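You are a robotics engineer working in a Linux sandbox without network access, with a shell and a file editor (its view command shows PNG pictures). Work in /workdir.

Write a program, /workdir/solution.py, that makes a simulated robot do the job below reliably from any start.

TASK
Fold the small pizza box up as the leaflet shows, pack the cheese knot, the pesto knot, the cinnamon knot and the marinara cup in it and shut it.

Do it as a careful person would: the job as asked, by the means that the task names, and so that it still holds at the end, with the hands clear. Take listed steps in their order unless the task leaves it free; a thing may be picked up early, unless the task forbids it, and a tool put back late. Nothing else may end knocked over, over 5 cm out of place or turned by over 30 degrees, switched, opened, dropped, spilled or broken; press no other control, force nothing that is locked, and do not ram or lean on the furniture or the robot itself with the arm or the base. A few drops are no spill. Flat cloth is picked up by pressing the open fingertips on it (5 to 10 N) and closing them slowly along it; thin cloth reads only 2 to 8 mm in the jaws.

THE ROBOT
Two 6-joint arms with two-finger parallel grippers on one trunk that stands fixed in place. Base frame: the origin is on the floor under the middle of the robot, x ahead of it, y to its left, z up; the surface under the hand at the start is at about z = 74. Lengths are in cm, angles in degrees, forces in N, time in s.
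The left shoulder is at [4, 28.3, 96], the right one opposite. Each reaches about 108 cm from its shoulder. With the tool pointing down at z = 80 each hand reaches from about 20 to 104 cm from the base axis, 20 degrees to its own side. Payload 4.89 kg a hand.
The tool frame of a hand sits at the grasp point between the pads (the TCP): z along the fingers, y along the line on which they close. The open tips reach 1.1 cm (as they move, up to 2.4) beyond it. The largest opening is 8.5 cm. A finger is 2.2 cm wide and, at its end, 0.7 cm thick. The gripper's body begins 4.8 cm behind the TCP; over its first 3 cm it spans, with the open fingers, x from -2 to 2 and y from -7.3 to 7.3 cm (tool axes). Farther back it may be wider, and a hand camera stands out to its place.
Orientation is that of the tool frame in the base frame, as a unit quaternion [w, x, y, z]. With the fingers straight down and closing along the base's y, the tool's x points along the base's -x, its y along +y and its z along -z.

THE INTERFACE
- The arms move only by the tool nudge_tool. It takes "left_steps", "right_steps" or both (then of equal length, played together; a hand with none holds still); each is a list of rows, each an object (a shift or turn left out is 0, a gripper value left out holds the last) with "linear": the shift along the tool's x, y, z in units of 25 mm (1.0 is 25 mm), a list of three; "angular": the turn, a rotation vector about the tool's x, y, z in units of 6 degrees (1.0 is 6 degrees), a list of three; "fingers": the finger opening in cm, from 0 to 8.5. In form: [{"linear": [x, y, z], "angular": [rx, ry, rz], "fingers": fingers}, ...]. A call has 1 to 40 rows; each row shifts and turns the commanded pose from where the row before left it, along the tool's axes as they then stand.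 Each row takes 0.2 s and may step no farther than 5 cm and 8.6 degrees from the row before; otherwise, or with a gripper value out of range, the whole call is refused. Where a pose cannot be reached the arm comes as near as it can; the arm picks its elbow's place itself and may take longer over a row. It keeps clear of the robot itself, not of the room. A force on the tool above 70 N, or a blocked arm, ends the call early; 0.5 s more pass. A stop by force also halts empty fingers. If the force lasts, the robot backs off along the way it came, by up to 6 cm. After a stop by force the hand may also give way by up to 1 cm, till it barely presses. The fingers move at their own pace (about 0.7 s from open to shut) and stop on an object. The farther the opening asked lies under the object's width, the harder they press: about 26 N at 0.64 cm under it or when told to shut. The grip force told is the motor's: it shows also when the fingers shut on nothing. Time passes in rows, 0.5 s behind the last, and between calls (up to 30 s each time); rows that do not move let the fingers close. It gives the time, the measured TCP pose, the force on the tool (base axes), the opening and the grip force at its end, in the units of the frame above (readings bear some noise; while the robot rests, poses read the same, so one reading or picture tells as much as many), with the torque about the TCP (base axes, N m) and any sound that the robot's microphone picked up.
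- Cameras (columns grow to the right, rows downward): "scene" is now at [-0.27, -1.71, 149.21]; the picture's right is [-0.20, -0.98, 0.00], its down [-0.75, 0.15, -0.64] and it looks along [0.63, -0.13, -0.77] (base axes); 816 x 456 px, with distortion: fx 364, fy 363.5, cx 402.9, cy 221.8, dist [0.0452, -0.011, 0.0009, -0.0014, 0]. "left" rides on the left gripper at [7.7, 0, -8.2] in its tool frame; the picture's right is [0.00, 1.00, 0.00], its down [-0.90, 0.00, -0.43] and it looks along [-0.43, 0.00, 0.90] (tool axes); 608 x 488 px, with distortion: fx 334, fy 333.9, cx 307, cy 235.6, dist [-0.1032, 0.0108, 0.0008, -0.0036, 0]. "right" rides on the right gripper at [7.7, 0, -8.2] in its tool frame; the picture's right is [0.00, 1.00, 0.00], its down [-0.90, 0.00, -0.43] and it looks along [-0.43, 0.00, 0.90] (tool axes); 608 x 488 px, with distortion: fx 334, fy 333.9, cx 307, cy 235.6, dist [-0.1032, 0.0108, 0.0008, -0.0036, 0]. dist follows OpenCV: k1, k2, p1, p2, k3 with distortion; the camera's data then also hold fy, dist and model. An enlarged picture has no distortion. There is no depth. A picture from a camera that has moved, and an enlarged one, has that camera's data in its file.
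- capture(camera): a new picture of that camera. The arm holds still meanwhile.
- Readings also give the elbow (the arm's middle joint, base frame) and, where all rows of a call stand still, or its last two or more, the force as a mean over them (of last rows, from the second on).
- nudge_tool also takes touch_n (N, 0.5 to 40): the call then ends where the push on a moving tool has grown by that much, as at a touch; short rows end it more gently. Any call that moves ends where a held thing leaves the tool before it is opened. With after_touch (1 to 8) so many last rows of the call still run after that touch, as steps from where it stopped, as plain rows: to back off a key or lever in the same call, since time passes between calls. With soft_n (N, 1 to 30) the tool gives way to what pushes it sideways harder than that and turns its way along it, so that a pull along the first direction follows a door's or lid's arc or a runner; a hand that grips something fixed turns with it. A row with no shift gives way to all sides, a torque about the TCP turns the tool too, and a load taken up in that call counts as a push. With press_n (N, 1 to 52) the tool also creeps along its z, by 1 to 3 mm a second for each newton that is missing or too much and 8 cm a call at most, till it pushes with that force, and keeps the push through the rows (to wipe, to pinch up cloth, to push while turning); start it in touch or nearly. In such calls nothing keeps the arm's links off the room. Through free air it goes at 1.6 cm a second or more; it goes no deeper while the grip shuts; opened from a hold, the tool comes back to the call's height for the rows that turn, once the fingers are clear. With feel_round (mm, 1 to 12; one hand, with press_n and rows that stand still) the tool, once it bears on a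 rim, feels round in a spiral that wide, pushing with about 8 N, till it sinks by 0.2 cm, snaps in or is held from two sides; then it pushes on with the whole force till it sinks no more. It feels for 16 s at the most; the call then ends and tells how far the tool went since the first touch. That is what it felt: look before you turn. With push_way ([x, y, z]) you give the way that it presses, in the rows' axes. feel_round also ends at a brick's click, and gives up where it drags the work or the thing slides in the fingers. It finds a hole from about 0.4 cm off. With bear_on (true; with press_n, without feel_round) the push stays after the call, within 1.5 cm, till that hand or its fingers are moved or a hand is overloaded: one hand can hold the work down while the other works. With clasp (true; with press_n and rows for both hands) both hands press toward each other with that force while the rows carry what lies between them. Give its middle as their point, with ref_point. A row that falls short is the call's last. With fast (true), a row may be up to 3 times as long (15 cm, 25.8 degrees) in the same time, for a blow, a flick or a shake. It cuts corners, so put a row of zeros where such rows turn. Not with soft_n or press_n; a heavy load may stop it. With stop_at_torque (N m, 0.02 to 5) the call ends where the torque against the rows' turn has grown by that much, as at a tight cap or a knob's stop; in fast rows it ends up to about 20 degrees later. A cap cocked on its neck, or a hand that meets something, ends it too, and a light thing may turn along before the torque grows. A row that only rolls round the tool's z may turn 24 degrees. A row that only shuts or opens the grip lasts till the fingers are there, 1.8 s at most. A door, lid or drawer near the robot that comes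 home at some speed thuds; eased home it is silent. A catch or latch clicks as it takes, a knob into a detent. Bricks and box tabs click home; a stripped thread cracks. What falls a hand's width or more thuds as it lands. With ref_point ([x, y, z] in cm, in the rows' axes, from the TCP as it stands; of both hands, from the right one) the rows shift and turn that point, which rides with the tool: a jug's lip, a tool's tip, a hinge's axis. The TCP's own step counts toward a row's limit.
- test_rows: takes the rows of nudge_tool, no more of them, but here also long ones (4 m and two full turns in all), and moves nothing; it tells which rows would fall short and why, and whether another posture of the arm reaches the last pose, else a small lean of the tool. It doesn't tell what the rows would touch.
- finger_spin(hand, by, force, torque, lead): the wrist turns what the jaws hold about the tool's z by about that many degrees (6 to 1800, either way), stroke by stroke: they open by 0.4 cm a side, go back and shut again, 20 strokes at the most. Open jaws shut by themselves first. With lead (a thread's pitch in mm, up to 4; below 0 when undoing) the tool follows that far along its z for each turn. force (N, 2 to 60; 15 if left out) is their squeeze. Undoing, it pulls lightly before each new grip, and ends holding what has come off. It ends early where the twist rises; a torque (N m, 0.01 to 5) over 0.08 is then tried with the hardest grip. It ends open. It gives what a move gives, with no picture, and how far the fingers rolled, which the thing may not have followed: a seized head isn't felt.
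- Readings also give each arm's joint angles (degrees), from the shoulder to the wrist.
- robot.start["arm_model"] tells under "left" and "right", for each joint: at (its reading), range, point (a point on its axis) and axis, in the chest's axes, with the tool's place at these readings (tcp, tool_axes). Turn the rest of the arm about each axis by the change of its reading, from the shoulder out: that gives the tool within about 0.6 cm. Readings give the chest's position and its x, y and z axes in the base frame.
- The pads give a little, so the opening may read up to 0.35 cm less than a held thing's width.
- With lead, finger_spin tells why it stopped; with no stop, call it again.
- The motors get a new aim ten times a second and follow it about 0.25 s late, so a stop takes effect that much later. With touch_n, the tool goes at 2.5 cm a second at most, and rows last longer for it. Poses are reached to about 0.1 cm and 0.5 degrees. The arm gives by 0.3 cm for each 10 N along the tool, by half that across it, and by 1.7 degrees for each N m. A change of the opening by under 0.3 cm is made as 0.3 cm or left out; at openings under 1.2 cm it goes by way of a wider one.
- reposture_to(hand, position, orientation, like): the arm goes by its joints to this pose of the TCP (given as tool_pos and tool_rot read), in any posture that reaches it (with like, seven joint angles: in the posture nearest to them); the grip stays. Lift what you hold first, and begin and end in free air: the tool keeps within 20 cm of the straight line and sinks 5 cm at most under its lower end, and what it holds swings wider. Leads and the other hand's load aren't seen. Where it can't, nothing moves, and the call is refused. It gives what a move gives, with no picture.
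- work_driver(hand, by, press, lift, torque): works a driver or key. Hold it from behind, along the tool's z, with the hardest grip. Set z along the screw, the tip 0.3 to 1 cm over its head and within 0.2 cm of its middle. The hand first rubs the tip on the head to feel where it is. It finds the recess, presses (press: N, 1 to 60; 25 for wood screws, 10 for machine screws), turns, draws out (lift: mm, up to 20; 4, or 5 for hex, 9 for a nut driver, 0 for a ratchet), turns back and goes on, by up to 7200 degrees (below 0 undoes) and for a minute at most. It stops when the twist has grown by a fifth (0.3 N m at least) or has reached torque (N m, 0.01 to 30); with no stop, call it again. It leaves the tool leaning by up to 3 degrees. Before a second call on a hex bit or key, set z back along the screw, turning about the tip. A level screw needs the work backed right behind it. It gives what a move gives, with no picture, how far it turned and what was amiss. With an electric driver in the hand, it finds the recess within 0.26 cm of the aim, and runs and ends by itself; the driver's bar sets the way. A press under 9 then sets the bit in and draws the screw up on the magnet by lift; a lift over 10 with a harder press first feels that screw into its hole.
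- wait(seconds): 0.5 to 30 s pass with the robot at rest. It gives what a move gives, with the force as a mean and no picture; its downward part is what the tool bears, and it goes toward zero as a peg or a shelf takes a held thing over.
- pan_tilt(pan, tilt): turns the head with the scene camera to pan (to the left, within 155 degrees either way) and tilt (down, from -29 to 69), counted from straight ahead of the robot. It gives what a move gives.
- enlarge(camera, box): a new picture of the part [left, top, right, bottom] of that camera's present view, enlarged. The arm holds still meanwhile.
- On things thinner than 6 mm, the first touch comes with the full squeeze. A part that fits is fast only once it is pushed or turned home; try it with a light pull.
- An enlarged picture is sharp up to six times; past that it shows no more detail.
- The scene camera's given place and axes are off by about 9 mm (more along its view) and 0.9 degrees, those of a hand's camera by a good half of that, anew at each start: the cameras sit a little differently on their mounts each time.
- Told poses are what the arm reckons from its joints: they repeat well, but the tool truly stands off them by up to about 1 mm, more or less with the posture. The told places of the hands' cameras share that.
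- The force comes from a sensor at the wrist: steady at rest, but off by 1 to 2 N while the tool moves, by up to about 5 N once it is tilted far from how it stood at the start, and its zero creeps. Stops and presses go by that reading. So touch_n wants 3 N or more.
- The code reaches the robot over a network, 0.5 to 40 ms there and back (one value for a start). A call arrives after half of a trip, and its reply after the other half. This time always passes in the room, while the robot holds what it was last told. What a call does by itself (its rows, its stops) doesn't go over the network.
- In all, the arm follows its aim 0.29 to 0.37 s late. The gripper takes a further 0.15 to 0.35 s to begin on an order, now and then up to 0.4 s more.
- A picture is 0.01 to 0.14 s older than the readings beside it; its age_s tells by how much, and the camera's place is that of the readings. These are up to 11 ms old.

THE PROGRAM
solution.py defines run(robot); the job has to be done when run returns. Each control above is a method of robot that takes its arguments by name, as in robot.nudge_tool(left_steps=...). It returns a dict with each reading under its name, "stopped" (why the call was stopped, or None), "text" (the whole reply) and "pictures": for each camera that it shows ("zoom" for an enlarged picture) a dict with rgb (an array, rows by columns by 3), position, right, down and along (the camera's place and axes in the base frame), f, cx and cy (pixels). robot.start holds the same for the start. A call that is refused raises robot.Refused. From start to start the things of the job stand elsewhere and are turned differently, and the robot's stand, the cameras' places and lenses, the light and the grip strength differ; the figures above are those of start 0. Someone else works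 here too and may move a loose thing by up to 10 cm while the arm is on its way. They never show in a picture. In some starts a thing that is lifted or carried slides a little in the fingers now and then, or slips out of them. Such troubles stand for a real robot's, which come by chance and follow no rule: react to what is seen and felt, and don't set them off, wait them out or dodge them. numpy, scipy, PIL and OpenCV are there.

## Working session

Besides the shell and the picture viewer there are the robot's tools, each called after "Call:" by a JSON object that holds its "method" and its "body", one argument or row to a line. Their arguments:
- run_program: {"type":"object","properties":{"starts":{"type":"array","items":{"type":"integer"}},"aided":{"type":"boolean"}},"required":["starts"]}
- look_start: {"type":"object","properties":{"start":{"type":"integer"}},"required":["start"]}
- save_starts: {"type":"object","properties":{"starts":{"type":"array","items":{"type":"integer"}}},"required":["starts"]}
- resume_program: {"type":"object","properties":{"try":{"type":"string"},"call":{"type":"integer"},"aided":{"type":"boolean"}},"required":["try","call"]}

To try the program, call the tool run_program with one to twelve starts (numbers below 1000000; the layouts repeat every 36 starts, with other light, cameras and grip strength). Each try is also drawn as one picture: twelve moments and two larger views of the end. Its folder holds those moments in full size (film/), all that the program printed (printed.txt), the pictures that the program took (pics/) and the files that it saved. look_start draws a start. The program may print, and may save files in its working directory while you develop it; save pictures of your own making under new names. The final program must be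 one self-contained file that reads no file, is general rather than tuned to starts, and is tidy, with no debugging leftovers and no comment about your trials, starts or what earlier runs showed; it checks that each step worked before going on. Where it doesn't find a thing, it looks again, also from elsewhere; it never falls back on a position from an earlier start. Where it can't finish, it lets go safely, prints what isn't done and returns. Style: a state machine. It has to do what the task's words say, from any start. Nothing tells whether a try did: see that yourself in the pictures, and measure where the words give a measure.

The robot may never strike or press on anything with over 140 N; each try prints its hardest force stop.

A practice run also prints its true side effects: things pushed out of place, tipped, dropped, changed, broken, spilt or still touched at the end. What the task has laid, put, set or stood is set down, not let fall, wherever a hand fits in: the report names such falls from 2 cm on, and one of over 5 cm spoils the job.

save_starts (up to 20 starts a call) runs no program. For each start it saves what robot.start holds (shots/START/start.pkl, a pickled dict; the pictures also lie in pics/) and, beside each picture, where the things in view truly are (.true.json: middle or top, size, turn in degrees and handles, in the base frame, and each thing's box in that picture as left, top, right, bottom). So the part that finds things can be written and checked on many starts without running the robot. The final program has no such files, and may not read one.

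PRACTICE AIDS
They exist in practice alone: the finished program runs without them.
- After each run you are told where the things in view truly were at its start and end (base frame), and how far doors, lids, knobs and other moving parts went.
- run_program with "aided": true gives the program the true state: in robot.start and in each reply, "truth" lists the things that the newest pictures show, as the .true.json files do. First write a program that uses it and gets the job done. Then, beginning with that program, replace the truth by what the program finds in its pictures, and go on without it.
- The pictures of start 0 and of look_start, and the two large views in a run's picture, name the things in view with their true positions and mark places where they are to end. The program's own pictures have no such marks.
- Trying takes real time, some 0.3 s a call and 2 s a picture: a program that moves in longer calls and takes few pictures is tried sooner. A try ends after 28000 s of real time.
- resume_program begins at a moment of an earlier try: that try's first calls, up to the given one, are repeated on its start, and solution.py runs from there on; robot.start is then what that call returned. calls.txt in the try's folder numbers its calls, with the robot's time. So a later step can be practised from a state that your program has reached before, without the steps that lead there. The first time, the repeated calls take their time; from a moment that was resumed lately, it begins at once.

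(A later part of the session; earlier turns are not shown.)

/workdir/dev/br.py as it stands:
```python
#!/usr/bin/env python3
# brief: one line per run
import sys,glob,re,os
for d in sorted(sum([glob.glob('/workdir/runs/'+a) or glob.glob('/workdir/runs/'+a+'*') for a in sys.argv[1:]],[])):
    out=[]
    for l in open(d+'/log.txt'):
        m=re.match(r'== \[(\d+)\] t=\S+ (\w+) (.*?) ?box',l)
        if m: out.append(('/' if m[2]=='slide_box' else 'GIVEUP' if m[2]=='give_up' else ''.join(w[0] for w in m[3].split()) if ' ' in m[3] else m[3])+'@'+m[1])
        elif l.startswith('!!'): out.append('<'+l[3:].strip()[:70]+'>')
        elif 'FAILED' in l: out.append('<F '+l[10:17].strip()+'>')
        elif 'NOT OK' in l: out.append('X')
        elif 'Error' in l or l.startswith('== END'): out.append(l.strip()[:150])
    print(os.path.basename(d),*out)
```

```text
truly, at the end (base frame, cm): small pizza box middle [43.4, -49.5, 74.1], turned 147.0 degrees; cheese knot middle [38.7, -50.9, 75.6], turned 34.0 degrees; small pizza box inside top [43.3, -49.7, 74.3], turned 147.0 degrees; pesto knot middle [44.4, -54.2, 75.6], turned 64.0 degrees; cinnamon knot middle [42.2, -45.0, 75.6], turned 114.0 degrees; marinara cup middle [47.9, -48.7, 75.6], turned 24.0 degrees; small pizza box wall top middle [48.5, -41.7, 79.2], turned to 93.0 degrees (shut 90.0, open 0.0); small pizza box front wall middle [48.6, -41.4, 76.7], turned to 89.5 degrees (shut 90.0, open 0.0); small pizza box inner wall middle [48.3, -42.0, 76.7], turned to 86.2 degrees (shut 90.0, open 0.0); small pizza box lid flap middle [48.0, -42.3, 76.5], turned to 85.9 degrees (shut 90.0, open 0.0); small pizza box lid middle [43.0, -50.1, 78.9], turned to 94.0 degrees (shut 90.0, open 0.0); small pizza box left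 lid wing middle [50.5, -54.5, 76.9], turned to 91.8 degrees (shut 90.0, open 0.0); small pizza box left side middle [51.1, -54.5, 76.7], turned to 90.3 degrees (shut 90.0, open 0.0); small pizza box left back ear middle [43.8, -60.6, 76.7], turned to 93.7 degrees (shut 90.0, open 0.0); small pizza box back wall middle [38.1, -57.7, 76.7], turned to 88.1 degrees (shut 90.0, open 0.0); small pizza box right lid wing middle [35.9, -45.2, 76.9], turned to 92.0 degrees (shut 90.0, open 0.0)
truly, parts that move: small pizza box right side turns from 90 (shut) to 0 (open) degrees: 0 at the start, 0 to 159.4 on the way, 90 at the end; small pizza box right front ear turns from 90 (shut) to 0 (open) degrees: -0 at the start, -73.6 to 164.5 on the way, 89.6 at the end; small pizza box right back ear turns from 90 (shut) to 0 (open) degrees: 0 at the start, -73.6 to 163.2 on the way, 92.1 at the end; small pizza box front wall turns from 90 (shut) to 0 (open) degrees: -0 at the start, -0 to 90.3 on the way, 89.5 at the end; small pizza box wall top turns from 90 (shut) to 0 (open) degrees: -0 at the start, -0.1 to 97.2 on the way, 93 at the end; small pizza box inner wall turns from 90 (shut) to 0 (open) degrees: 0 at the start, 0 to 107.1 on the way, 86.2 at the end; small pizza box back wall turns from 90 (shut) to 0 (open) degrees: -0 at the start, -2 to 90.6 on the way, 88.1 at the end; small pizza box left side turns from 90 (shut) to 0 (open) degrees: 0 at the start, 0 to 158.4 on the way, 90.3 at the end

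start 354: the program ran to its end; ended at 1336 s after 532 calls; force stops 1, the hardest at 70 N; side effects: none; picture: runs/066_start354/film.png
truly, at the start (base frame, cm): small pizza box middle [44.9, -64.5, 74.1], turned -171.0 degrees; cheese knot middle [41.7, -21.6, 75.7], turned 33.0 degrees; small pizza box inside top [44.9, -64.7, 74.3], turned -171.0 degrees; pesto knot middle [48.8, -17.0, 75.7], turned 83.0 degrees; cinnamon knot middle [37.1, -14.5, 75.7], turned 133.0 degrees; marinara cup middle [44.2, -10.0, 75.7], turned 33.0 degrees; small pizza box front wall middle [43.0, -52.4, 74.1], turned to -0.0 degrees (shut 90.0, open 0.0); small pizza box wall top middle [42.5, -49.6, 74.1], turned to -0.0 degrees (shut 90.0, open 0.0); small pizza box left side middle [56.5, -62.7, 74.1], turned to 0.0 degrees (shut 90.0, open 0.0); small pizza box left front ear middle [54.5, -50.6, 74.1], turned to -0.0 degrees (shut 90.0, open 0.0); small pizza box inner wall middle [42.1, -46.8, 74.1], turned to -0.0 degrees (shut 90.0, open 0.0); small pizza box right side middle [33.3, -66.3, 74.1], turned to 0.0 degrees (shut 90.0, open 0.0); order tray middle [42.9, -15.8, 74.6], turned 33.0 degrees; small pizza box right front ear middle [31.4, -54.2, 74.1], turned to -0.0 degrees (shut 90.0, open 0.0); small pizza box back wall middle [46.8, -76.6, 74.1], turned to -0.0 degrees (shut 90.0, open 0.0); small pizza box left back ear middle [58.3, -74.7, 74.1], turned to 0.0 degrees (shut 90.0, open 0.0)
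truly, at the end (base frame, cm): small pizza box middle [41.7, -49.7, 74.1], turned -167.0 degrees; cheese knot middle [39.1, -54.1, 75.6], turned 14.0 degrees; small pizza box inside top [41.7, -49.9, 74.3], turned -167.0 degrees; pesto knot middle [46.0, -52.5, 75.6], turned 86.0 degrees; cinnamon knot middle [37.9, -47.3, 75.6], turned 136.0 degrees; marinara cup middle [44.3, -45.8, 75.6], turned 32.0 degrees; small pizza box wall top middle [39.5, -40.6, 79.2], turned to 91.6 degrees (shut 90.0, open 0.0); small pizza box front wall middle [39.4, -40.3, 76.7], turned to 89.5 degrees (shut 90.0, open 0.0); small pizza box inner wall middle [39.6, -41.0, 76.7], turned to 87.6 degrees (shut 90.0, open 0.0); small pizza box lid flap middle [39.7, -41.4, 76.5], turned to 86.3 degrees (shut 90.0, open 0.0); small pizza box lid middle [41.8, -50.3, 78.9], turned to 93.6 degrees (shut 90.0, open 0.0); small pizza box left lid wing middle [50.1, -48.1, 76.9], turned to 92.1 degrees (shut 90.0, open 0.0); small pizza box left side middle [50.5, -47.6, 76.7], turned to 90.6 degrees (shut 90.0, open 0.0); order tray middle [42.9, -15.8, 74.6], turned 33.0 degrees; small pizza box left back ear middle [49.8, -57.0, 76.7], turned to 97.5 degrees (shut 90.0, open 0.0); small pizza box back wall middle [43.9, -59.2, 76.7], turned to 88.5 degrees (shut 90.0, open 0.0)
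truly, parts that move: small pizza box front wall turns from 90 (shut) to 0 (open) degrees: -0 at the start, -0 to 89.8 on the way, 89.5 at the end; small pizza box wall top turns from 90 (shut) to 0 (open) degrees: -0 at the start, -0 to 97.3 on the way, 91.6 at the end; small pizza box left side turns from 90 (shut) to 0 (open) degrees: 0 at the start, 0 to 158.7 on the way, 90.6 at the end; small pizza box left front ear turns from 90 (shut) to 0 (open) degrees: -0 at the start, -71.3 to 168.2 on the way, 89.6 at the end; small pizza box inner wall turns from 90 (shut) to 0 (open) degrees: -0 at the start, -0 to 106.2 on the way, 87.6 at the end; small pizza box right side turns from 90 (shut) to 0 (open) degrees: 0 at the start, 0 to 158.6 on the way, 90.4 at the end; small pizza box right front ear turns from 90 (shut) to 0 (open) degrees: -0 at the start, -71 to 161.5 on the way, 89.6 at the end; small pizza box back wall turns from 90 (shut) to 0 (open) degrees: -0 at the start, -0.5 to 90.6 on the way, 88.5 at the end

start 355: the program ran to its end; ended at 1161 s after 485 calls; force stops 0; side effects: none; picture: runs/066_start355/film.png
truly, at the start (base frame, cm): small pizza box middle [39.2, -57.2, 74.1], turned 158.0 degrees; cheese knot middle [57.3, -19.5, 75.7], turned 101.0 degrees; small pizza box inside top [39.1, -57.4, 74.3], turned 158.0 degrees; pesto knot middle [55.8, -11.2, 75.7], turned 151.0 degrees; cinnamon knot middle [49.1, -21.1, 75.7], turned -159.0 degrees; marinara cup middle [47.5, -12.8, 75.7], turned 101.0 degrees; small pizza box right side middle [28.4, -52.8, 74.1], turned to 0.0 degrees (shut 90.0, open 0.0); small pizza box back wall middle [34.6, -68.5, 74.1], turned to -0.0 degrees (shut 90.0,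 open 0.0); small pizza box left side middle [50.0, -61.7, 74.1], turned to -0.0 degrees (shut 90.0, open 0.0); small pizza box front wall middle [43.9, -45.9, 74.1], turned to -0.0 degrees (shut 90.0, open 0.0); small pizza box right back ear middle [23.8, -64.0, 74.1], turned to 0.0 degrees (shut 90.0, open 0.0); small pizza box wall top middle [45.0, -43.2, 74.1], turned to -0.0 degrees (shut 90.0, open 0.0); small pizza box left back ear middle [45.4, -72.9, 74.1], turned to 0.0 degrees (shut 90.0, open 0.0); small pizza box right front ear middle [33.0, -41.5, 74.1], turned to -0.0 degrees (shut 90.0, open 0.0); small pizza box left front ear middle [54.7, -50.3, 74.1], turned to -0.0 degrees (shut 90.0, open 0.0); small pizza box inner wall middle [46.0, -40.6, 74.1], turned to 0.0 degrees (shut 90.0, open 0.0)
truly, at the end (base frame, cm): small pizza box middle [41.8, -49.0, 74.1], turned -176.0 degrees; cheese knot middle [38.5, -52.7, 75.6], turned 95.0 degrees; small pizza box inside top [41.9, -49.2, 74.3], turned -176.0 degrees; pesto knot middle [45.5, -52.4, 75.6], turned 141.0 degrees; cinnamon knot middle [38.3, -46.1, 75.6], turned -167.0 degrees; marinara cup middle [44.9, -45.4, 75.6], turned 96.0 degrees; small pizza box wall top middle [41.2, -39.7, 79.2], turned to 93.0 degrees (shut 90.0, open 0.0); small pizza box front wall middle [41.2, -39.3, 76.7], turned to 89.5 degrees (shut 90.0, open 0.0); small pizza box inner wall middle [41.2, -40.0, 76.7], turned to 86.2 degrees (shut 90.0, open 0.0); small pizza box lid middle [41.9, -49.6, 78.9], turned to 93.8 degrees (shut 90.0, open 0.0); small pizza box lid flap middle [41.3, -40.5, 76.5], turned to 86.0 degrees (shut 90.0, open 0.0); small pizza box left lid wing middle [50.5, -48.8, 76.9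], turned to 91.2 degrees (shut 90.0, open 0.0); small pizza box left side middle [51.0, -48.4, 76.7], turned to 89.9 degrees (shut 90.0, open 0.0); small pizza box left back ear middle [48.7, -57.6, 76.7], turned to 94.6 degrees (shut 90.0, open 0.0); small pizza box back wall middle [42.5, -58.7, 76.7], turned to 88.2 degrees (shut 90.0, open 0.0); order tray middle [52.4, -16.1, 74.6], turned 101.0 degrees
truly, parts that move: small pizza box right side turns from 90 (shut) to 0 (open) degrees: 0 at the start, 0 to 159.2 on the way, 90.5 at the end; small pizza box back wall turns from 90 (shut) to 0 (open) degrees: -0 at the start, -0.4 to 90.5 on the way, 88.2 at the end; small pizza box left side turns from 90 (shut) to 0 (open) degrees: -0 at the start, -0 to 159.1 on the way, 89.9 at the end; small pizza box front wall turns from 90 (shut) to 0 (open) degrees: -0 at the start, -0.8 to 90.2 on the way, 89.5 at the end; small pizza box right back ear turns from 90 (shut) to 0 (open) degrees: 0 at the start, -72.9 to 160.2 on the way, 90.3 at the end; small pizza box wall top turns from 90 (shut) to 0 (open) degrees: -0 at the start, -0 to 97.1 on the way, 93 at the end; small pizza box left back ear turns from 90 (shut) to 0 (open) degrees: 0 at the start, -72.6 to 167.4 on the way, 94.6 at the end; small pizza box right front ear turns from 90 (shut) to 0 (open) degrees: -0 at the start, -73 to 163.5 on the way, 89.6 at the end

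start 362: the program ran to its end; ended at 1144 s after 481 calls; force stops 0; side effects: none; picture: runs/066_start362/film.png
truly, at the start (base frame, cm): small pizza box middle [48.3, -68.1, 74.1], turned -137.0 degrees; cheese knot middle [53.9, -9.1, 75.7], turned -138.0 degrees; small pizza box inside top [48.4, -68.2, 74.3], turned -137.0 degrees; pesto knot middle [47.7, -14.8, 75.7], turned -88.0 degrees; cinnamon knot middle [59.5, -15.4, 75.7], turned -38.0 degrees; marinara cup middle [53.3, -21.0, 75.7], turned -138.0 degrees; small pizza box left front ear middle [48.5, -51.2, 74.1], turned to -0.0 degrees (shut 90.0, open 0.0); small pizza box wall top middle [38.0, -57.0, 74.1], turned to -0.0 degrees (shut 90.0, open 0.0); small pizza box inner wall middle [36.1, -55.0, 74.1], turned to -0.0 degrees (shut 90.0, open 0.0); small pizza box front wall middle [40.0, -59.2, 74.1], turned to -0.0 degrees (shut 90.0, open 0.0); order tray middle [53.6, -15.1, 74.6], turned -138.0 degrees; small pizza box left side middle [56.9, -60.2, 74.1], turned to 0.0 degrees (shut 90.0, open 0.0); small pizza box right front ear middle [31.4, -67.1, 74.1], turned to -0.0 degrees (shut 90.0, open 0.0); small pizza box right side middle [39.7, -76.1, 74.1], turned to 0.0 degrees (shut 90.0, open 0.0); small pizza box left back ear middle [65.2, -69.1, 74.1], turned to 0.0 degrees (shut 90.0, open 0.0); box leaflet middle [79.2, -55.2, 87.3], turned -73.0 degrees
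truly, at the end (base frame, cm): small pizza box middle [47.5, -52.0, 74.1], turned -160.0 degrees; cheese knot middle [45.5, -56.5, 75.6], turned -138.0 degrees; small pizza box inside top [47.6, -52.2, 74.3], turned -160.0 degrees; pesto knot middle [52.0, -54.2, 75.6], turned -88.0 degrees; cinnamon knot middle [43.4, -50.2, 75.6], turned -38.0 degrees; marinara cup middle [49.6, -47.8, 75.6], turned -144.0 degrees; small pizza box wall top middle [44.3, -43.3, 79.2], turned to 93.0 degrees (shut 90.0, open 0.0); small pizza box front wall middle [44.2, -42.9, 76.7], turned to 89.5 degrees (shut 90.0, open 0.0); small pizza box inner wall middle [44.4, -43.6, 76.7], turned to 86.2 degrees (shut 90.0, open 0.0); small pizza box lid flap middle [44.6, -44.0, 76.5], turned to 86.0 degrees (shut 90.0, open 0.0); small pizza box lid middle [47.8, -52.6, 78.9], turned to 93.8 degrees (shut 90.0, open 0.0); small pizza box left lid wing middle [55.8, -49.4, 76.9], turned to 91.2 degrees (shut 90.0, open 0.0); small pizza box left side middle [56.1, -48.9, 76.7], turned to 91.3 degrees (shut 90.0, open 0.0); small pizza box left back ear middle [56.6, -58.5, 76.6], turned to 91.9 degrees (shut 90.0, open 0.0); small pizza box back wall middle [50.9, -61.2, 76.7], turned to 88.2 degrees (shut 90.0, open 0.0); small pizza box right lid wing middle [39.6, -55.4, 76.9], turned to 91.9 degrees (shut 90.0, open 0.0)
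truly, parts that move: small pizza box left front ear turns from 90 (shut) to 0 (open) degrees: -0 at the start, -74 to 164.2 on the way, 89.6 at the end; small pizza box wall top turns from 90 (shut) to 0 (open) degrees: -0 at the start, -0.1 to 97.3 on the way, 93 at the end; small pizza box inner wall turns from 90 (shut) to 0 (open) degrees: -0 at the start, -0 to 103.2 on the way, 86.2 at the end; small pizza box front wall turns from 90 (shut) to 0 (open) degrees: -0 at the start, -0.3 to 90.3 on the way, 89.5 at the end; small pizza box left side turns from 90 (shut) to 0 (open) degrees: 0 at the start, 0 to 159.5 on the way, 91.3 at the end; small pizza box right front ear turns from 90 (shut) to 0 (open) degrees: -0 at the start, -72.9 to 162.9 on the way, 89.6 at the end; small pizza box right side turns from 90 (shut) to 0 (open) degrees: 0 at the start, 0 to 159.2 on the way, 90.3 at the end; small pizza box left back ear turns from 90 (shut) to 0 (open) degrees: 0 at the start, -73.9 to 163.1 on the way, 91.9 at the end

start 339: the program ran to its end; ended at 1103 s after 464 calls; force stops 0; side effects: none; picture: runs/066_start339/film.png
truly, at the start (base frame, cm): small pizza box middle [76.8, -21.5, 74.1], turned -164.0 degrees; cheese knot middle [55.5, 23.0, 75.7], turned -135.0 degrees; small pizza box inside top [76.8, -21.7, 74.3], turned -164.0 degrees; pesto knot middle [49.6, 17.1, 75.7], turned -85.0 degrees; cinnamon knot middle [61.4, 17.1, 75.7], turned -35.0 degrees; marinara cup middle [55.5, 11.1, 75.7], turned -135.0 degrees; small pizza box right side middle [65.5, -24.7, 74.1], turned to 0.0 degrees (shut 90.0, open 0.0); small pizza box right front ear middle [62.2, -12.9, 74.1], turned to -0.0 degrees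 (shut 90.0, open 0.0); order tray middle [55.5, 17.1, 74.6], turned -135.0 degrees; small pizza box right back ear middle [68.9, -36.4, 74.1], turned to 0.0 degrees (shut 90.0, open 0.0); small pizza box front wall middle [73.4, -9.7, 74.1], turned to -0.0 degrees (shut 90.0, open 0.0); small pizza box wall top middle [72.6, -7.0, 74.1], turned to -0.0 degrees (shut 90.0, open 0.0); small pizza box inner wall middle [71.9, -4.2, 74.1], turned to 0.0 degrees (shut 90.0, open 0.0); small pizza box back wall middle [80.1, -33.2, 74.1], turned to -0.0 degrees (shut 90.0, open 0.0); small pizza box right lid wing middle [73.2, -47.8, 74.1], turned to 0.0 degrees (shut 90.0, open 0.0)
truly, at the end (base frame, cm): small pizza box inside top [63.5, -8.1, 74.3], turned -144.0 degrees; small pizza box lid middle [63.8, -8.5, 79.2], turned to 92.5 degrees (shut 90.0, open 0.0); small pizza box right lid wing middle [56.6, -13.4, 77.2], turned to 89.7 degrees (shut 90.0, open 0.0); small pizza box wall top middle [57.9, -0.4, 79.3], turned to 89.5 degrees (shut 90.0, open 0.0); small pizza box right side middle [56.0, -13.3, 76.7], turned to 90.2 degrees (shut 90.0, open 0.0); small pizza box lid flap middle [58.4, -1.1, 77.1], turned to 87.3 degrees (shut 90.0, open 0.0); small pizza box inner wall middle [58.2, -0.7, 76.7], turned to 89.7 degrees (shut 90.0, open 0.0); small pizza box back wall middle [69.1, -15.9, 76.7], turned to 87.7 degrees (shut 90.0, open 0.0); small pizza box front wall middle [57.7, -0.1, 76.7], turned to 89.4 degrees (shut 90.0, open 0.0); small pizza box left lid wing middle [70.6, -3.2, 77.2], turned to 91.8 degrees (shut 90.0, open 0.0); small pizza box left side middle [70.8, -2.6, 76.7], turned to 90.0 degrees (shut 90.0, open 0.0); order tray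 middle [55.5, 17.1, 74.6], turned -135.0 degrees
truly, parts that move: small pizza box right side turns from 90 (shut) to 0 (open) degrees: 0 at the start, 0 to 157.7 on the way, 90.2 at the end; small pizza box right front ear turns from 90 (shut) to 0 (open) degrees: -0 at the start, -67.7 to 161.2 on the way, 89.6 at the end; small pizza box right back ear turns from 90 (shut) to 0 (open) degrees: 0 at the start, -67.6 to 163.3 on the way, 91.5 at the end; small pizza box front wall turns from 90 (shut) to 0 (open) degrees: -0 at the start, -0 to 90.5 on the way, 89.4 at the end; small pizza box wall top turns from 90 (shut) to 0 (open) degrees: -0 at the start, -0.4 to 97.2 on the way, 89.5 at the end; small pizza box inner wall turns from 90 (shut) to 0 (open) degrees: 0 at the start, -0.3 to 99.2 on the way, 89.7 at the end; small pizza box back wall turns from 90 (shut) to 0 (open) degrees: -0 at the start, -0.5 to 90.5 on the way, 87.7 at the end; small pizza box right lid wing turns from 90 (shut) to 0 (open) degrees: 0 at the start, 0 to 154.9 on the way, 89.7 at the end

start 358: the program ran to its end; ended at 1132 s after 466 calls; force stops 0; side effects: none; picture: runs/066_start358/film.png
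truly, at the start (base frame, cm): small pizza box middle [70.1, -21.1, 74.1], turned -146.0 degrees; cheese knot middle [83.8, 13.9, 75.7], turned 92.0 degrees; small pizza box inside top [70.2, -21.2, 74.3], turned -146.0 degrees; pesto knot middle [83.5, 22.3, 75.7], turned 142.0 degrees; cinnamon knot middle [75.4, 13.7, 75.7], turned -168.0 degrees; marinara cup middle [75.1, 22.1, 75.7], turned 92.0 degrees; small pizza box back wall middle [77.0, -31.2, 74.1], turned to -0.0 degrees (shut 90.0, open 0.0); small pizza box right side middle [60.4, -27.7, 74.1], turned to 0.0 degrees (shut 90.0, open 0.0); small pizza box left side middle [79.8, -14.5, 74.1], turned to 0.0 degrees (shut 90.0, open 0.0); small pizza box right back ear middle [67.3, -37.7, 74.1], turned to 0.0 degrees (shut 90.0, open 0.0); small pizza box left back ear middle [86.7, -24.6, 74.1], turned to 0.0 degrees (shut 90.0, open 0.0); small pizza box front wall middle [63.3, -11.0, 74.1], turned to -0.0 degrees (shut 90.0, open 0.0); order tray middle [79.4, 18.0, 74.6], turned 92.0 degrees; small pizza box lid middle [83.6, -40.9, 74.1], turned to 0.0 degrees (shut 90.0, open 0.0); small pizza box wall top middle [61.6, -8.6, 74.1], turned to -0.0 degrees (shut 90.0, open 0.0); small pizza box right front ear middle [53.6, -17.5, 74.1], turned to -0.0 degrees (shut 90.0, open 0.0)
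truly, at the end (base frame, cm): small pizza box middle [70.3, -7.1, 74.1], turned 175.0 degrees; cheese knot middle [66.5, -10.4, 75.6], turned 83.0 degrees; small pizza box inside top [70.3, -7.3, 74.3], turned 175.0 degrees; pesto knot middle [73.1, -11.0, 75.6], turned 129.0 degrees; cinnamon knot middle [67.0, -3.5, 75.6], turned -177.0 degrees; marinara cup middle [73.8, -4.1, 75.6], turned 82.0 degrees; small pizza box wall top middle [71.2, 2.2, 79.2], turned to 90.8 degrees (shut 90.0, open 0.0); small pizza box front wall middle [71.2, 2.5, 76.7], turned to 89.4 degrees (shut 90.0, open 0.0); small pizza box lid flap middle [71.1, 1.4, 77.1], turned to 87.5 degrees (shut 90.0, open 0.0); small pizza box inner wall middle [71.2, 1.8, 76.7], turned to 88.4 degrees (shut 90.0, open 0.0); small pizza box lid middle [70.3, -7.8, 79.2], turned to 92.2 degrees (shut 90.0, open 0.0); order tray middle [79.4, 18.0, 74.6], turned 92.0 degrees; small pizza box right lid wing middle [61.7, -6.6, 77.2], turned to 90.6 degrees (shut 90.0, open 0.0); small pizza box right side middle [61.2, -6.3, 76.7], turned to 90.3 degrees (shut 90.0, open 0.0); small pizza box right back ear middle [63.2, -15.7, 76.7], turned to 92.5 degrees (shut 90.0, open 0.0); small pizza box back wall middle [69.4, -16.8, 76.7], turned to 87.9 degrees (shut 90.0, open 0.0)
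truly, parts that move: small pizza box back wall turns from 90 (shut) to 0 (open) degrees: -0 at the start, -0.6 to 90.6 on the way, 87.9 at the end; small pizza box right side turns from 90 (shut) to 0 (open) degrees: 0 at the start, 0 to 158 on the way, 90.3 at the end; small pizza box left side turns from 90 (shut) to 0 (open) degrees: 0 at the start, 0 to 157.7 on the way, 90.4 at the end; small pizza box right back ear turns from 90 (shut) to 0 (open) degrees: 0 at the start, -69.1 to 163.8 on the way, 92.5 at the end; small pizza box left back ear turns from 90 (shut) to 0 (open) degrees: 0 at the start, -68 to 167.3 on the way, 93.5 at the end; small pizza box front wall turns from 90 (shut) to 0 (open) degrees: -0 at the start, -0 to 90.5 on the way, 89.4 at the end; small pizza box lid turns from 90 (shut) to 0 (open) degrees: 0 at the start, -1.4 to 92.2 on the way, 92.2 at the end; small pizza box wall top turns from 90 (shut) to 0 (open) degrees: -0 at the start, -0.1 to 97.4 on the way, 90.8 at the end

start 345: the program ran to its end; ended at 1063 s after 451 calls; force stops 0; side effects: none; picture: runs/066_start345/film.png
truly, at the start (base frame, cm): small pizza box middle [74.6, -23.5, 74.1], turned -175.0 degrees; cheese knot middle [70.3, 22.9, 75.7], turned -113.0 degrees; small pizza box inside top [74.6, -23.6, 74.3], turned -175.0 degrees; pesto knot middle [67.1, 15.1, 75.7], turned -63.0 degrees; cinnamon knot middle [78.0, 19.6, 75.7], turned -13.0 degrees; marinara cup middle [74.8, 11.9, 75.7], turned -113.0 degrees; small pizza box right back ear middle [64.1, -36.7, 74.1], turned to 0.0 degrees (shut 90.0, open 0.0); small pizza box right side middle [62.9, -24.6, 74.1], turned to 0.0 degrees (shut 90.0, open 0.0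); order tray middle [72.5, 17.4, 74.6], turned -113.0 degrees; small pizza box back wall middle [75.7, -35.6, 74.1], turned to -0.0 degrees (shut 90.0, open 0.0); small pizza box right lid wing middle [66.2, -48.6, 74.1], turned to 0.0 degrees (shut 90.0, open 0.0); small pizza box right front ear middle [61.8, -12.4, 74.1], turned to -0.0 degrees (shut 90.0, open 0.0); small pizza box lid middle [76.8, -47.3, 74.1], turned to 0.0 degrees (shut 90.0, open 0.0); small pizza box front wall middle [73.4, -11.3, 74.1], turned to -0.0 degrees (shut 90.0, open 0.0); small pizza box wall top middle [73.2, -8.4, 74.1], turned to -0.0 degrees (shut 90.0, open 0.0); small pizza box left back ear middle [87.4, -34.5, 74.1], turned to 0.0 degrees (shut 90.0, open 0.0)
truly, at the end (base frame, cm): small pizza box middle [68.8, -15.0, 74.1], turned -173.0 degrees; cheese knot middle [65.6, -19.1, 75.6], turned -105.0 degrees; small pizza box inside top [68.8, -15.1, 74.3], turned -173.0 degrees; pesto knot middle [72.5, -18.1, 75.6], turned -55.0 degrees; cinnamon knot middle [64.9, -12.0, 75.6], turned -6.0 degrees; marinara cup middle [71.7, -11.4, 75.6], turned -106.0 degrees; small pizza box wall top middle [67.7, -5.7, 79.2], turned to 92.5 degrees (shut 90.0, open 0.0); small pizza box front wall middle [67.7, -5.4, 76.7], turned to 89.5 degrees (shut 90.0, open 0.0); small pizza box inner wall middle [67.7, -6.1, 76.7], turned to 86.7 degrees (shut 90.0, open 0.0); small pizza box lid flap middle [67.8, -6.5, 76.5], turned to 86.2 degrees (shut 90.0, open 0.0); small pizza box lid middle [68.8, -15.6, 78.9], turned to 93.7 degrees (shut 90.0, open 0.0); small pizza box left lid wing middle [77.4, -14.3, 76.9], turned to 90.9 degrees (shut 90.0, open 0.0); order tray middle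 [72.5, 17.4, 74.6], turned -113.0 degrees; small pizza box left side middle [77.8, -13.9, 76.7], turned to 90.7 degrees (shut 90.0, open 0.0); small pizza box left back ear middle [76.1, -23.4, 76.7], turned to 92.0 degrees (shut 90.0, open 0.0); small pizza box back wall middle [69.9, -24.6, 76.7], turned to 88.3 degrees (shut 90.0, open 0.0)
truly, parts that move: small pizza box right back ear turns from 90 (shut) to 0 (open) degrees: 0 at the start, -71.4 to 167.2 on the way, 94.6 at the end; small pizza box right side turns from 90 (shut) to 0 (open) degrees: 0 at the start, 0 to 158.7 on the way, 90.8 at the end; small pizza box back wall turns from 90 (shut) to 0 (open) degrees: -0 at the start, -0.1 to 90.6 on the way, 88.3 at the end; small pizza box right lid wing turns from 90 (shut) to 0 (open) degrees: 0 at the start, 0 to 157 on the way, 91.2 at the end; small pizza box right front ear turns from 90 (shut) to 0 (open) degrees: -0 at the start, -71.4 to 163.8 on the way, 89.6 at the end; small pizza box lid turns from 90 (shut) to 0 (open) degrees: 0 at the start, 0 to 93.7 on the way, 93.7 at the end; small pizza box front wall turns from 90 (shut) to 0 (open) degrees: -0 at the start, -0 to 90.5 on the way, 89.5 at the end; small pizza box wall top turns from 90 (shut) to 0 (open) degrees: -0 at the start, -0 to 97.6 on the way, 92.5 at the end
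```

```bash
cd /workdir; ls; ls runs | tail -20; python3 dev/br.py 066 | cut -c1-260; grep "!!\|leant" runs/066_*/log.txt | cut -c1-260
```

```text
__pycache__
dev
pics
runs
shots
show_true.py
solution.py
src
start0
065_start259
065_start261
065_start262
065_start269
065_start281
065_start282
065_start283
065_start290
066_start326
066_start327
066_start331
066_start333
066_start334
066_start339
066_start341
066_start345
066_start354
066_start355
066_start358
066_start362
066_start326 /@19 ls@30 /@56 rs@67 rfe@91 rbe@108 lfe@125 /@143 lbe@153 fw@171 /@194 iw@204 rw@241 /@264 lw@273 /@297 flap@307 lift@333 raise@351 ck@367 pk@393 ck@413 mc@447 shut@462 == END t=1191.3 calls 484 cpu 21 [  36.3  -37.2 -163. ] FW=90 WT=93 IW=86 BW=
066_start327 /@22 ls@33 /@56 /@67 rs@76 rfe@100 rbe@118 lfe@136 /@154 lbe@163 fw@180 iw@203 rw@241 /@265 lw@274 flap@298 /@325 lift@335 raise@352 ck@367 pk@387 ck@408 mc@434 shut@449 == END t=1140.1 calls 471 cpu 21 [  40.5  -51.6 -171. ] FW=90 WT=92 IW=87 LID
066_start331 ls@26 rs@52 rbe@78 rfe@96 lbe@113 /@131 lfe@141 fw@158 iw@181 rw@219 /@244 lw@253 flap@278 /@303 lift@313 raise@330 ck@346 pk@370 ck@390 mc@412 shut@430 == END t=1070.6 calls 452 cpu 19 [  44.   -41.9 -149. ] FW=90 WT=93 IW=86 LID=94 FLAP=86 RFE=9
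066_start333 ls@22 /@46 rs@56 rbe@83 /@101 lfe@111 lbe@128 rfe@146 /@163 fw@172 /@195 iw@206 rw@243 /@267 flap@276 /@301 lw@310 /@335 lift@346 raise@363 ck@378 X ck@405 pk@426 ck@448 mc@476 shut@491 == END t=1239.9 calls 513 cpu 25 [ 44.7 -51.1 168. ] FW=90 WT
066_start334 ls@28 /@52 rs@61 rbe@86 lbe@104 rfe@122 /@139 lfe@148 /@165 fw@174 /@197 iw@207 rw@246 /@270 lw@279 flap@303 /@327 lift@337 raise@354 ck@369 pk@389 ck@409 mc@434 shut@450 == END t=1104.1 calls 472 cpu 23 [ 44.2 -51.6 154. ] FW=90 WT=93 IW=86 LID=9
066_start339 ls@24 /@47 rs@57 rfe@82 rbe@100 lfe@117 lbe@135 fw@152 iw@180 rw@219 flap@248 /@271 lw@282 lift@309 raise@326 ck@342 pk@370 ck@391 mc@424 shut@441 == END t=1102.6 calls 464 cpu 16 [  63.4   -8.  -144. ] FW=89 WT=90 IW=90 BW=88 LID=92 FLAP=87 RS=90
066_start341 ls@28 /@56 rs@66 rfe@92 rbe@109 /@127 lfe@137 lbe@154 /@172 fw@181 /@203 iw@213 rw@250 /@278 lw@287 /@316 flap@325 /@349 lift@359 raise@376 ck@391 pk@410 ck@434 mc@458 shut@474 == END t=1238.4 calls 496 cpu 38 [ 43.4 -49.5 147. ] FW=90 WT=93 IW=86
066_start345 rs@24 /@49 ls@58 lfe@82 rfe@100 rbe@118 lbe@136 fw@154 iw@178 flap@216 lw@241 /@265 rw@275 lift@299 raise@316 ck@332 pk@359 ck@382 mc@412 shut@429 == END t=1063.1 calls 451 cpu 17 [  68.8  -15.  -173. ] FW=90 WT=92 IW=87 LID=94 FLAP=86 RFE=90 LS=9
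066_start354 /@21 ls@32 /@57 rs@67 <fold panel: stopped in row 11 (right hand): the force on the tool pass> /@85 rs@96 rbe@120 /@137 rfe@146 lbe@163 lfe@180 /@197 fw@209 /@232 iw@243 rw@280 /@304 lw@313 /@338 flap@347 lift@371 /@390 raise@401 ck@416 pk@442 ck@
066_start355 ls@22 /@46 rs@57 rfe@80 rbe@98 /@116 lfe@125 lbe@142 /@159 fw@169 /@192 iw@202 rw@241 flap@265 /@290 lw@299 /@324 lift@334 raise@351 ck@367 pk@393 ck@421 mc@447 shut@463 == END t=1160.8 calls 485 cpu 25 [  41.8  -49.  -176. ] FW=90 WT=93 IW=86 LID
066_start358 ls@26 rs@50 rfe@76 lfe@93 rbe@111 /@129 lbe@140 fw@157 iw@181 rw@219 flap@242 /@265 lw@276 lift@302 raise@319 ck@335 pk@358 ck@398 mc@427 shut@444 == END t=1131.8 calls 466 cpu 19 [ 70.3  -7.1 175. ] FW=89 WT=91 IW=88 LID=92 FLAP=88 RS=90 RW=91 RF
066_start362 /@20 ls@31 rs@56 /@81 lfe@91 lbe@108 rbe@125 rfe@142 /@159 fw@170 iw@193 rw@230 /@254 lw@265 flap@290 /@314 lift@324 raise@341 ck@356 pk@386 ck@417 mc@444 shut@459 == END t=1144.0 calls 481 cpu 22 [  47.5  -52.  -160. ] FW=90 WT=93 IW=86 BW=88 LID
runs/066_start354/log.txt:!! fold panel: stopped in row 11 (right hand): the force on the tool passed its limit at 70 N (the readings are from after the stop); the commanded pose is now the measured one
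```

```bash
cd /workdir; wc -l src/*; cat dev/mk.py; cat dev/fs.py
```

```text
  185 src/a_base.py
   91 src/b_arm.py
  253 src/c_see.py
  172 src/d_room.py
  488 src/e_plan.py
  323 src/f_move.py
  513 src/g_job.py
 2025 total
#!/usr/bin/env python3
# usage: mk.py [final] [o=1] [stop=name] [resume=runs/040_start0/state123.pkl]
import sys,glob,base64,zlib,py_compile
a=dict(x.split('=',1) if '=' in x else (x,1) for x in sys.argv[1:])
s=''.join(open(f).read() for f in sorted(glob.glob('/workdir/src/[a-y]_*.py')))
if 'final' not in a:
    r=base64.b64encode(zlib.compress(open(a['resume'],'rb').read(),9)).decode() if 'resume' in a else ''
    s+=f"\n\nOVERRIDE={a.get('o',0)}\nSTOP={a.get('stop')!r}\nRESUME={r!r}\n"+open('/workdir/dev/z_dev.py').read()+(open(a['extra']).read() if 'extra' in a else '')
open('/workdir/solution.py','w').write(s); py_compile.compile('/workdir/solution.py',doraise=True); print('ok',len(s))
exec(open('/workdir/dev/ld.py').read())
for f in sorted(glob.glob('runs/0[4-9]*/log.txt')):
    head=None
    for l in open(f):
        if l.startswith('== ['): head=l
        if 'passed its limit' in l and l.startswith('  [') and head:
            m=re.match(r'\s*\[(\d+)\] t=\S+ (\w) n(\d+) tip \[([^\]]*)\]',l); tip=A(m[4].split(),float)
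            pose=A(re.search(r'box \[([^\]]*)\]',head)[1].split(),float); h='left' if m[2]=='l' else 'right'
            w=Box(pose).world(tip); print(f[5:-8],m[1],h,re.search(r'\d (\w+ [a-z ]*) box',head)[1],'tip',tip,'world',w.round(0),'radius %.0f'%norm((w-ARMS[h].base)[:2]),l[l.find('stopped in'):][11:30],'of',m[3])
```

```bash
cd /workdir; grep -n "==\|!!" runs/066_start354/log.txt | head -20 | cut -c1-240; sed -n 55,100p runs/066_start354/log.txt | cut -c1-240; python3 dev/fs.py | tail -20
```

```text
15:== [21] t=42.6 slide_box  box [  44.82  -64.41 -171.07]
27:== [32] t=65.8 fold_panel left side box [  39.44  -56.53 -170.36]
53:== [57] t=133.5 slide_box  box [  39.19  -55.99 -171.73]
64:== [67] t=160.4 fold_panel right side box [  47.95  -47.18 -221.83]
77:!! fold panel: stopped in row 11 (right hand): the force on the tool passed its limit at 70 N (the readings are from after the stop); the commanded pose is now the measured one
83:== [85] t=206.2 slide_box  box [  48.51  -48.13 -223.39]
95:== [96] t=243.5 fold_panel right side box [  36.38  -57.18 -403.89]
120:== [120] t=309.1 fold_ear right back ear box [  36.33  -56.77 -405.13]
138:== [137] t=357.1 slide_box  box [  35.65  -56.44 -406.45]
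148:== [146] t=381.3 fold_ear right front ear box [  41.56  -77.44 -366.64]
166:== [163] t=423.3 fold_ear left back ear box [  41.35  -77.36 -367.13]
184:== [180] t=467.3 fold_ear left front ear box [  42.18  -77.53 -365.68]
202:== [197] t=506.9 slide_box  box [  42.38  -77.32 -365.27]
215:== [209] t=546.7 crease_front front wall box [  42.34  -56.43 -165.2 ]
239:== [232] t=605.4 slide_box  box [  42.55  -56.72 -164.78]
251:== [243] t=640.3 roll_front inner wall box [ 36.46 -77.62  -4.87]
289:== [280] t=724.7 fold_panel right wing box [ 36.49 -77.33  -4.62]
314:== [304] t=789.0 slide_box  box [ 36.47 -76.84  -4.83]
324:== [313] t=812.2 fold_panel left wing box [ 30.31 -61.96 -44.93]
350:== [338] t=875.4 slide_box  box [ 30.09 -61.93 -45.96]
  [60] t=141.4 r n13 tip [-9.21 -0.02 12.96] F [-0.64  0.5   0.  ] op 3.0 gf 0.1 | [  39.2  -56.1 -172. ] LS=91 LFE=-38 LBE=-38
 ~ [61] locate err [-0.16 -0.17  0.37] 
  [62] t=146.2 r n4 tip [-9.1   0.02  3.04] F [ 0.2  -0.03  0.6 ] op 3.0 gf 0.0 | [  39.2  -56.1 -172. ] LS=91 LFE=-38 LBE=-38
  [63] t=148.3 r n4 tip [-9.1   0.02  3.03] F [0.33 0.86 0.2 ] op 0.32 gf 19.0 | [  39.3  -56.1 -172. ] LS=90 LFE=-38 LBE=-38
  [64] t=153.2 r n21 tip [-15.86  -0.47   3.02] F [0.09 0.59 0.2 ] op 0.32 gf 19.1 | [ 48.  -47.2 139. ] LS=90 LFE=-38 LBE=-38
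  [65] t=155.3 r n4 tip [-9.14  0.09  3.02] F [-0.68  0.46  0.1 ] op 3.0 gf 0.0 | [ 48.  -47.2 138. ] LS=90 LFE=-38 LBE=-38
  [66] t=157.0 r n5 tip [-9.14  0.06 11.97] F [-0.27  0.16 -0.2 ] op 3.0 gf 0.2 | [ 48.  -47.2 138. ] LS=90 LFE=-38 LBE=-38
  [67] t=160.4 r n13 tip [-4.19  7.05 25.61] F [ 0.33  0.83 -1.2 ] op 8.52 gf 0.1 | [ 48.  -47.2 138. ] LS=90 LFE=-38 LBE=-38
 ~ [68] inspect err [0.05 0.02 0.17] 
== [67] t=160.4 fold_panel right side box [  47.95  -47.18 -221.83]
  [69] t=164.3 r n15 tip [-2.45  9.39 12.01] F [0.67 0.6  0.8 ] op 0.0 gf 19.5 | [ 48.  -47.2 138. ] LS=90 LFE=-38 LBE=-38
  [70] t=169.6 l n23 tip [16.31 -0.1  11.85] F [-0.11 -0.77  0.1 ] op 0.0 gf 19.5 | [ 48.  -47.2 138. ] LS=90 LBE=-38
 ~ [72] locate err [-0.13 -0.07  0.14] 
  [73] t=175.2 r n4 tip [-2.46  2.95  2.  ] F [0.67 0.6  0.5 ] op 0.0 gf 19.5 | [ 48.  -47.2 138. ] LS=90 LFE=-38 LBE=-38
  [74] t=177.0 r n8 tip [-2.46  2.97  0.85] F [0.53 0.61 0.8 ] op 0.0 gf 14.4 stopped in row 6 (right hand): the force on the tool changed by as much as was asked; the commanded pose now lies on the row's line, as far along as t | [ 48.  -4
  [75] t=179.1 r n7 tip [-2.43  3.    0.79] F [ 7.21 -7.9  41.2 ] op 0.0 gf 14.1 | [ 48.  -47.2 138. ] LS=90 LFE=-38 LBE=-38
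  [76] t=185.3 l n4 tip [16.29 -0.04  0.64] F [-0.48 -0.97  0.1 ] op 0.0 gf 19.2 | [ 48.  -47.2 138. ] LS=90 LFE=-38 LBE=-38
  [77] t=186.6 l n3 tip [16.28 -0.05  0.64] F [-0.11 -0.77  0.1 ] op 0.0 gf 19.4 | [ 48.  -47.3 138. ] LS=90 LFE=-38 LBE=-38
  [78] t=187.7 l n2 tip [15.83  0.02  0.08] F [ 0.82 -0.61  1.5 ] op 0.0 gf 19.7 | [ 48.  -47.3 138. ] LS=90 LFE=-38 LBE=-38
  [79] t=191.0 l n13 tip [14.95  0.06  0.11] F [21.07 -3.28  7.3 ] op 0.0 gf 14.0 | [ 48.2 -47.7 138. ] LS=90 LFE=-38 LBE=-38
  [80] t=192.5 l n4 tip [14.82  0.07  0.1 ] F [25.34 -4.01  8.8 ] op 0.0 gf 14.3 | [ 48.3 -47.8 138. ] LS=90 LFE=-38 LBE=-38
  [81] t=195.1 l n12 tip [14.9   0.06  1.12] F [ 0.18 -0.65  0.  ] op 0.0 gf 19.5 stopped in row 11 (right hand): the force on the tool passed its limit at 70 N (the readings are from after the stop); the commanded pose is now the m | [ 48.
!! fold panel: stopped in row 11 (right hand): the force on the tool passed its limit at 70 N (the readings are from after the stop); the commanded pose is now the measured one
  [82] t=197.0 l n6 tip [14.73  0.01 12.1 ] F [-0.1  -0.49  0.1 ] op 0.0 gf 18.8 | [ 48.5 -48.1 137. ] LS=90 LFE=-38 LBE=-38
  [83] t=199.1 r n7 tip [-2.37 10.19 12.18] F [0.65 0.18 0.  ] op 0.0 gf 19.5 | [ 48.5 -48.1 137. ] LS=90 LBE=-38
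  [84] t=202.9 r n15 tip [-4.17  7.06 25.68] F [ 1.    1.43 -0.8 ] op 8.52 gf 0.1 | [ 48.5 -48.1 137. ] LS=90 LBE=-38
  [85] t=206.2 l n13 tip [ 39.8  -30.93  37.8 ] F [-0.95 -0.59  0.1 ] op 0.0 gf 19.1 | [ 48.5 -48.1 137. ] LS=90 LFE=-38 LBE=-38
 ~ [86] inspect err [-0.03  0.02 -0.39] RS 0/0
== [85] t=206.2 slide_box  box [  48.51  -48.13 -223.39]
  [87] t=210.3 r n14 tip [-9.13  4.29 12.12] F [0.72 0.4  0.9 ] op 2.96 gf 0.2 | [ 48.5 -48.1 137. ] LS=90 LFE=-38 LBE=-38
 ~ [88] locate err [-0.2  -0.07 -0.35] 
  [89] t=215.1 r n4 tip [-9.15  0.01  2.92] F [0.44 0.69 0.2 ] op 2.96 gf 0.0 | [ 48.5 -48.1 137. ] LS=90 LFE=-38 LBE=-38
  [90] t=217.0 r n4 tip [-9.14  0.01  2.92] F [0.73 0.83 0.  ] op 0.28 gf 18.3 | [ 48.7 -48.2 137. ] LS=90 LFE=-38 LBE=-38
  [91] t=225.7 r n40 tip [-22.81  34.92   2.93] F [-1.26 -1.87  0.1 ] op 0.28 gf 19.2 | [ 45.6 -81.1  62. ] LS=90 LFE=-38 LBE=-38
  [92] t=234.4 r n40 tip [ 7.48 20.78  2.95] F [-1.71 -0.38 -1.1 ] op 0.28 gf 19.0 | [ 36.7 -63.2 -34. ] LS=90 LFE=-38 LBE=-38
  [93] t=236.5 r n7 tip [11.73 14.87  2.96] F [-1.55  0.33 -0.1 ] op 0.28 gf 18.7 | [ 36.7 -57.2 -44. ] LS=90 LFE=-38 LBE=-38
  [94] t=238.6 r n4 tip [-9.01  0.06  2.94] F [ 1.56  0.24 -0.6 ] op 3.0 gf 0.0 | [ 36.7 -57.2 -44. ] LS=90 LFE=-38 LBE=-38
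  [95] t=240.5 r n6 tip [-9.02  4.52 12.51] F [ 0.72  0.55 -1.2 ] op 3.0 gf 0.1 | [ 36.7 -57.2 -44. ] LS=90 LFE=-38 LBE=-38
  [96] t=243.5 r n11 tip [-3.61  4.85 25.58] F [0.37 0.48 0.3 ] op 8.52 gf 0.0 | [ 36.7 -57.2 -44. ] LS=90 LFE=-38 LBE=-38
 ~ [97] inspect err [-0.24 -0.21  0.11] 
== [96] t=243.5 fold_panel right side box [  36.38  -57.18 -403.89]
  [98] t=248.6 r n21 tip [16.29  0.03 11.97] F [-0.64 -0.2   0.  ] op 0.0 gf 19.8 | [ 36.7 -57.2 -44. ] LS=90 LFE=-38
  [99] t=256.6 l n32 tip [-5.89  8.45 12.25] F [-2.31  1.11  1.2 ] op 0.0 gf 19.1 | [ 36.7 -57.2 -44. ] LS=90 LFE=-38 LBE=-38
 ~ [101] locate err [-0.12 -0.11  0.01] 
  [102] t=262.3 l n5 tip [-2.53  3.01  2.08] F [-2.1   1.31  1.7 ] op 0.0 gf 19.4 | [ 36.7 -57.2 -44. ] LS=90 LFE=-38 LBE=-38
  [103] t=264.1 l n8 tip [-2.53  3.04  0.91] F [-2.24  1.03  2.8 ] op 0.0 gf 14.1 stopped in row 7 (left hand): the force on the tool changed by as much as was asked; the commanded pose now lies on the row's line, as far along as th | [ 36.
041_start30 68 right fold_panel right side tip [16.15  0.07  0.18] world [ 29. -58.  74.] radius 28 row 4 (right hand): of 4
042_start30 423 right fold_panel left wing tip [-14.93  25.5    0.05] world [ 35. -38.  74.] radius 29 row 6 (right hand): of 6
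042_start30 438 right fold_panel left wing tip [-15.11  25.47   0.11] world [ 35. -38.  74.] radius 29 row 6 (right hand): of 6
042_start30 439 left fold_panel left wing tip [ 3.12 28.87  0.71] world [ 53. -39.  75.] radius 94 row 2 (right hand): of 3
046_start5 73 right fold_panel left side tip [-15.14   0.14   0.3 ] world [ 82. -13.  74.] radius 81 row 6 (left hand):  of 6
046_start5 95 right fold_panel left side tip [-15.12   0.26   0.4 ] world [ 82. -14.  74.] radius 81 row 3 (left hand):  of 40
046_start9 339 right fold_panel left wing tip [-13.77  25.46   0.05] world [ 36. -47.  74.] radius 31 row 6 (right hand): of 6
050_start34 37 right fold_panel left side tip [-15.06   0.08   0.16] world [ 83. -13.  74.] radius 82 row 6 (left hand):  of 6
051_start102 330 right fold_panel left wing tip [-13.81  25.47   0.05] world [ 37. -41.  74.] radius 31 row 6 (right hand): of 6
051_start102 345 right fold_panel left wing tip [-13.69  25.47   0.03] world [ 37. -41.  74.] radius 31 row 6 (right hand): of 6
051_start103 313 right fold_panel left wing tip [-14.68  25.5    0.03] world [ 36. -39.  74.] radius 30 row 1 (right hand): of 1
051_start75 300 right fold_panel left wing tip [-13.84  25.47   0.03] world [ 39. -39.  74.] radius 33 row 5 (right hand): of 6
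051_start75 315 right fold_panel left wing tip [-13.65  25.48   0.04] world [ 39. -39.  74.] radius 33 row 6 (right hand): of 6
051_start81 192 left crease_front front wall tip [  0.02 -21.05   0.05] world [ 36. -33.  74.] radius 80 row 4 (right hand): of 40
065_start261 296 right fold_panel left wing tip [-13.77  24.42   0.04] world [ 37. -49.  74.] radius 31 row 4 (right hand): of 40
065_start283 310 right fold_panel left wing tip [-13.61  22.99   0.01] world [ 39. -50.  74.] radius 34 row 5 (right hand): of 40
065_start290 313 right fold_panel left wing tip [-14.23  25.4    0.01] world [ 36. -52.  74.] radius 31 row 4 (right hand): of 14
066_start354 81 left fold_panel right side tip [14.9   0.06  1.12] world [ 37. -37.  75.] radius 85 row 11 (right hand) of 12
```

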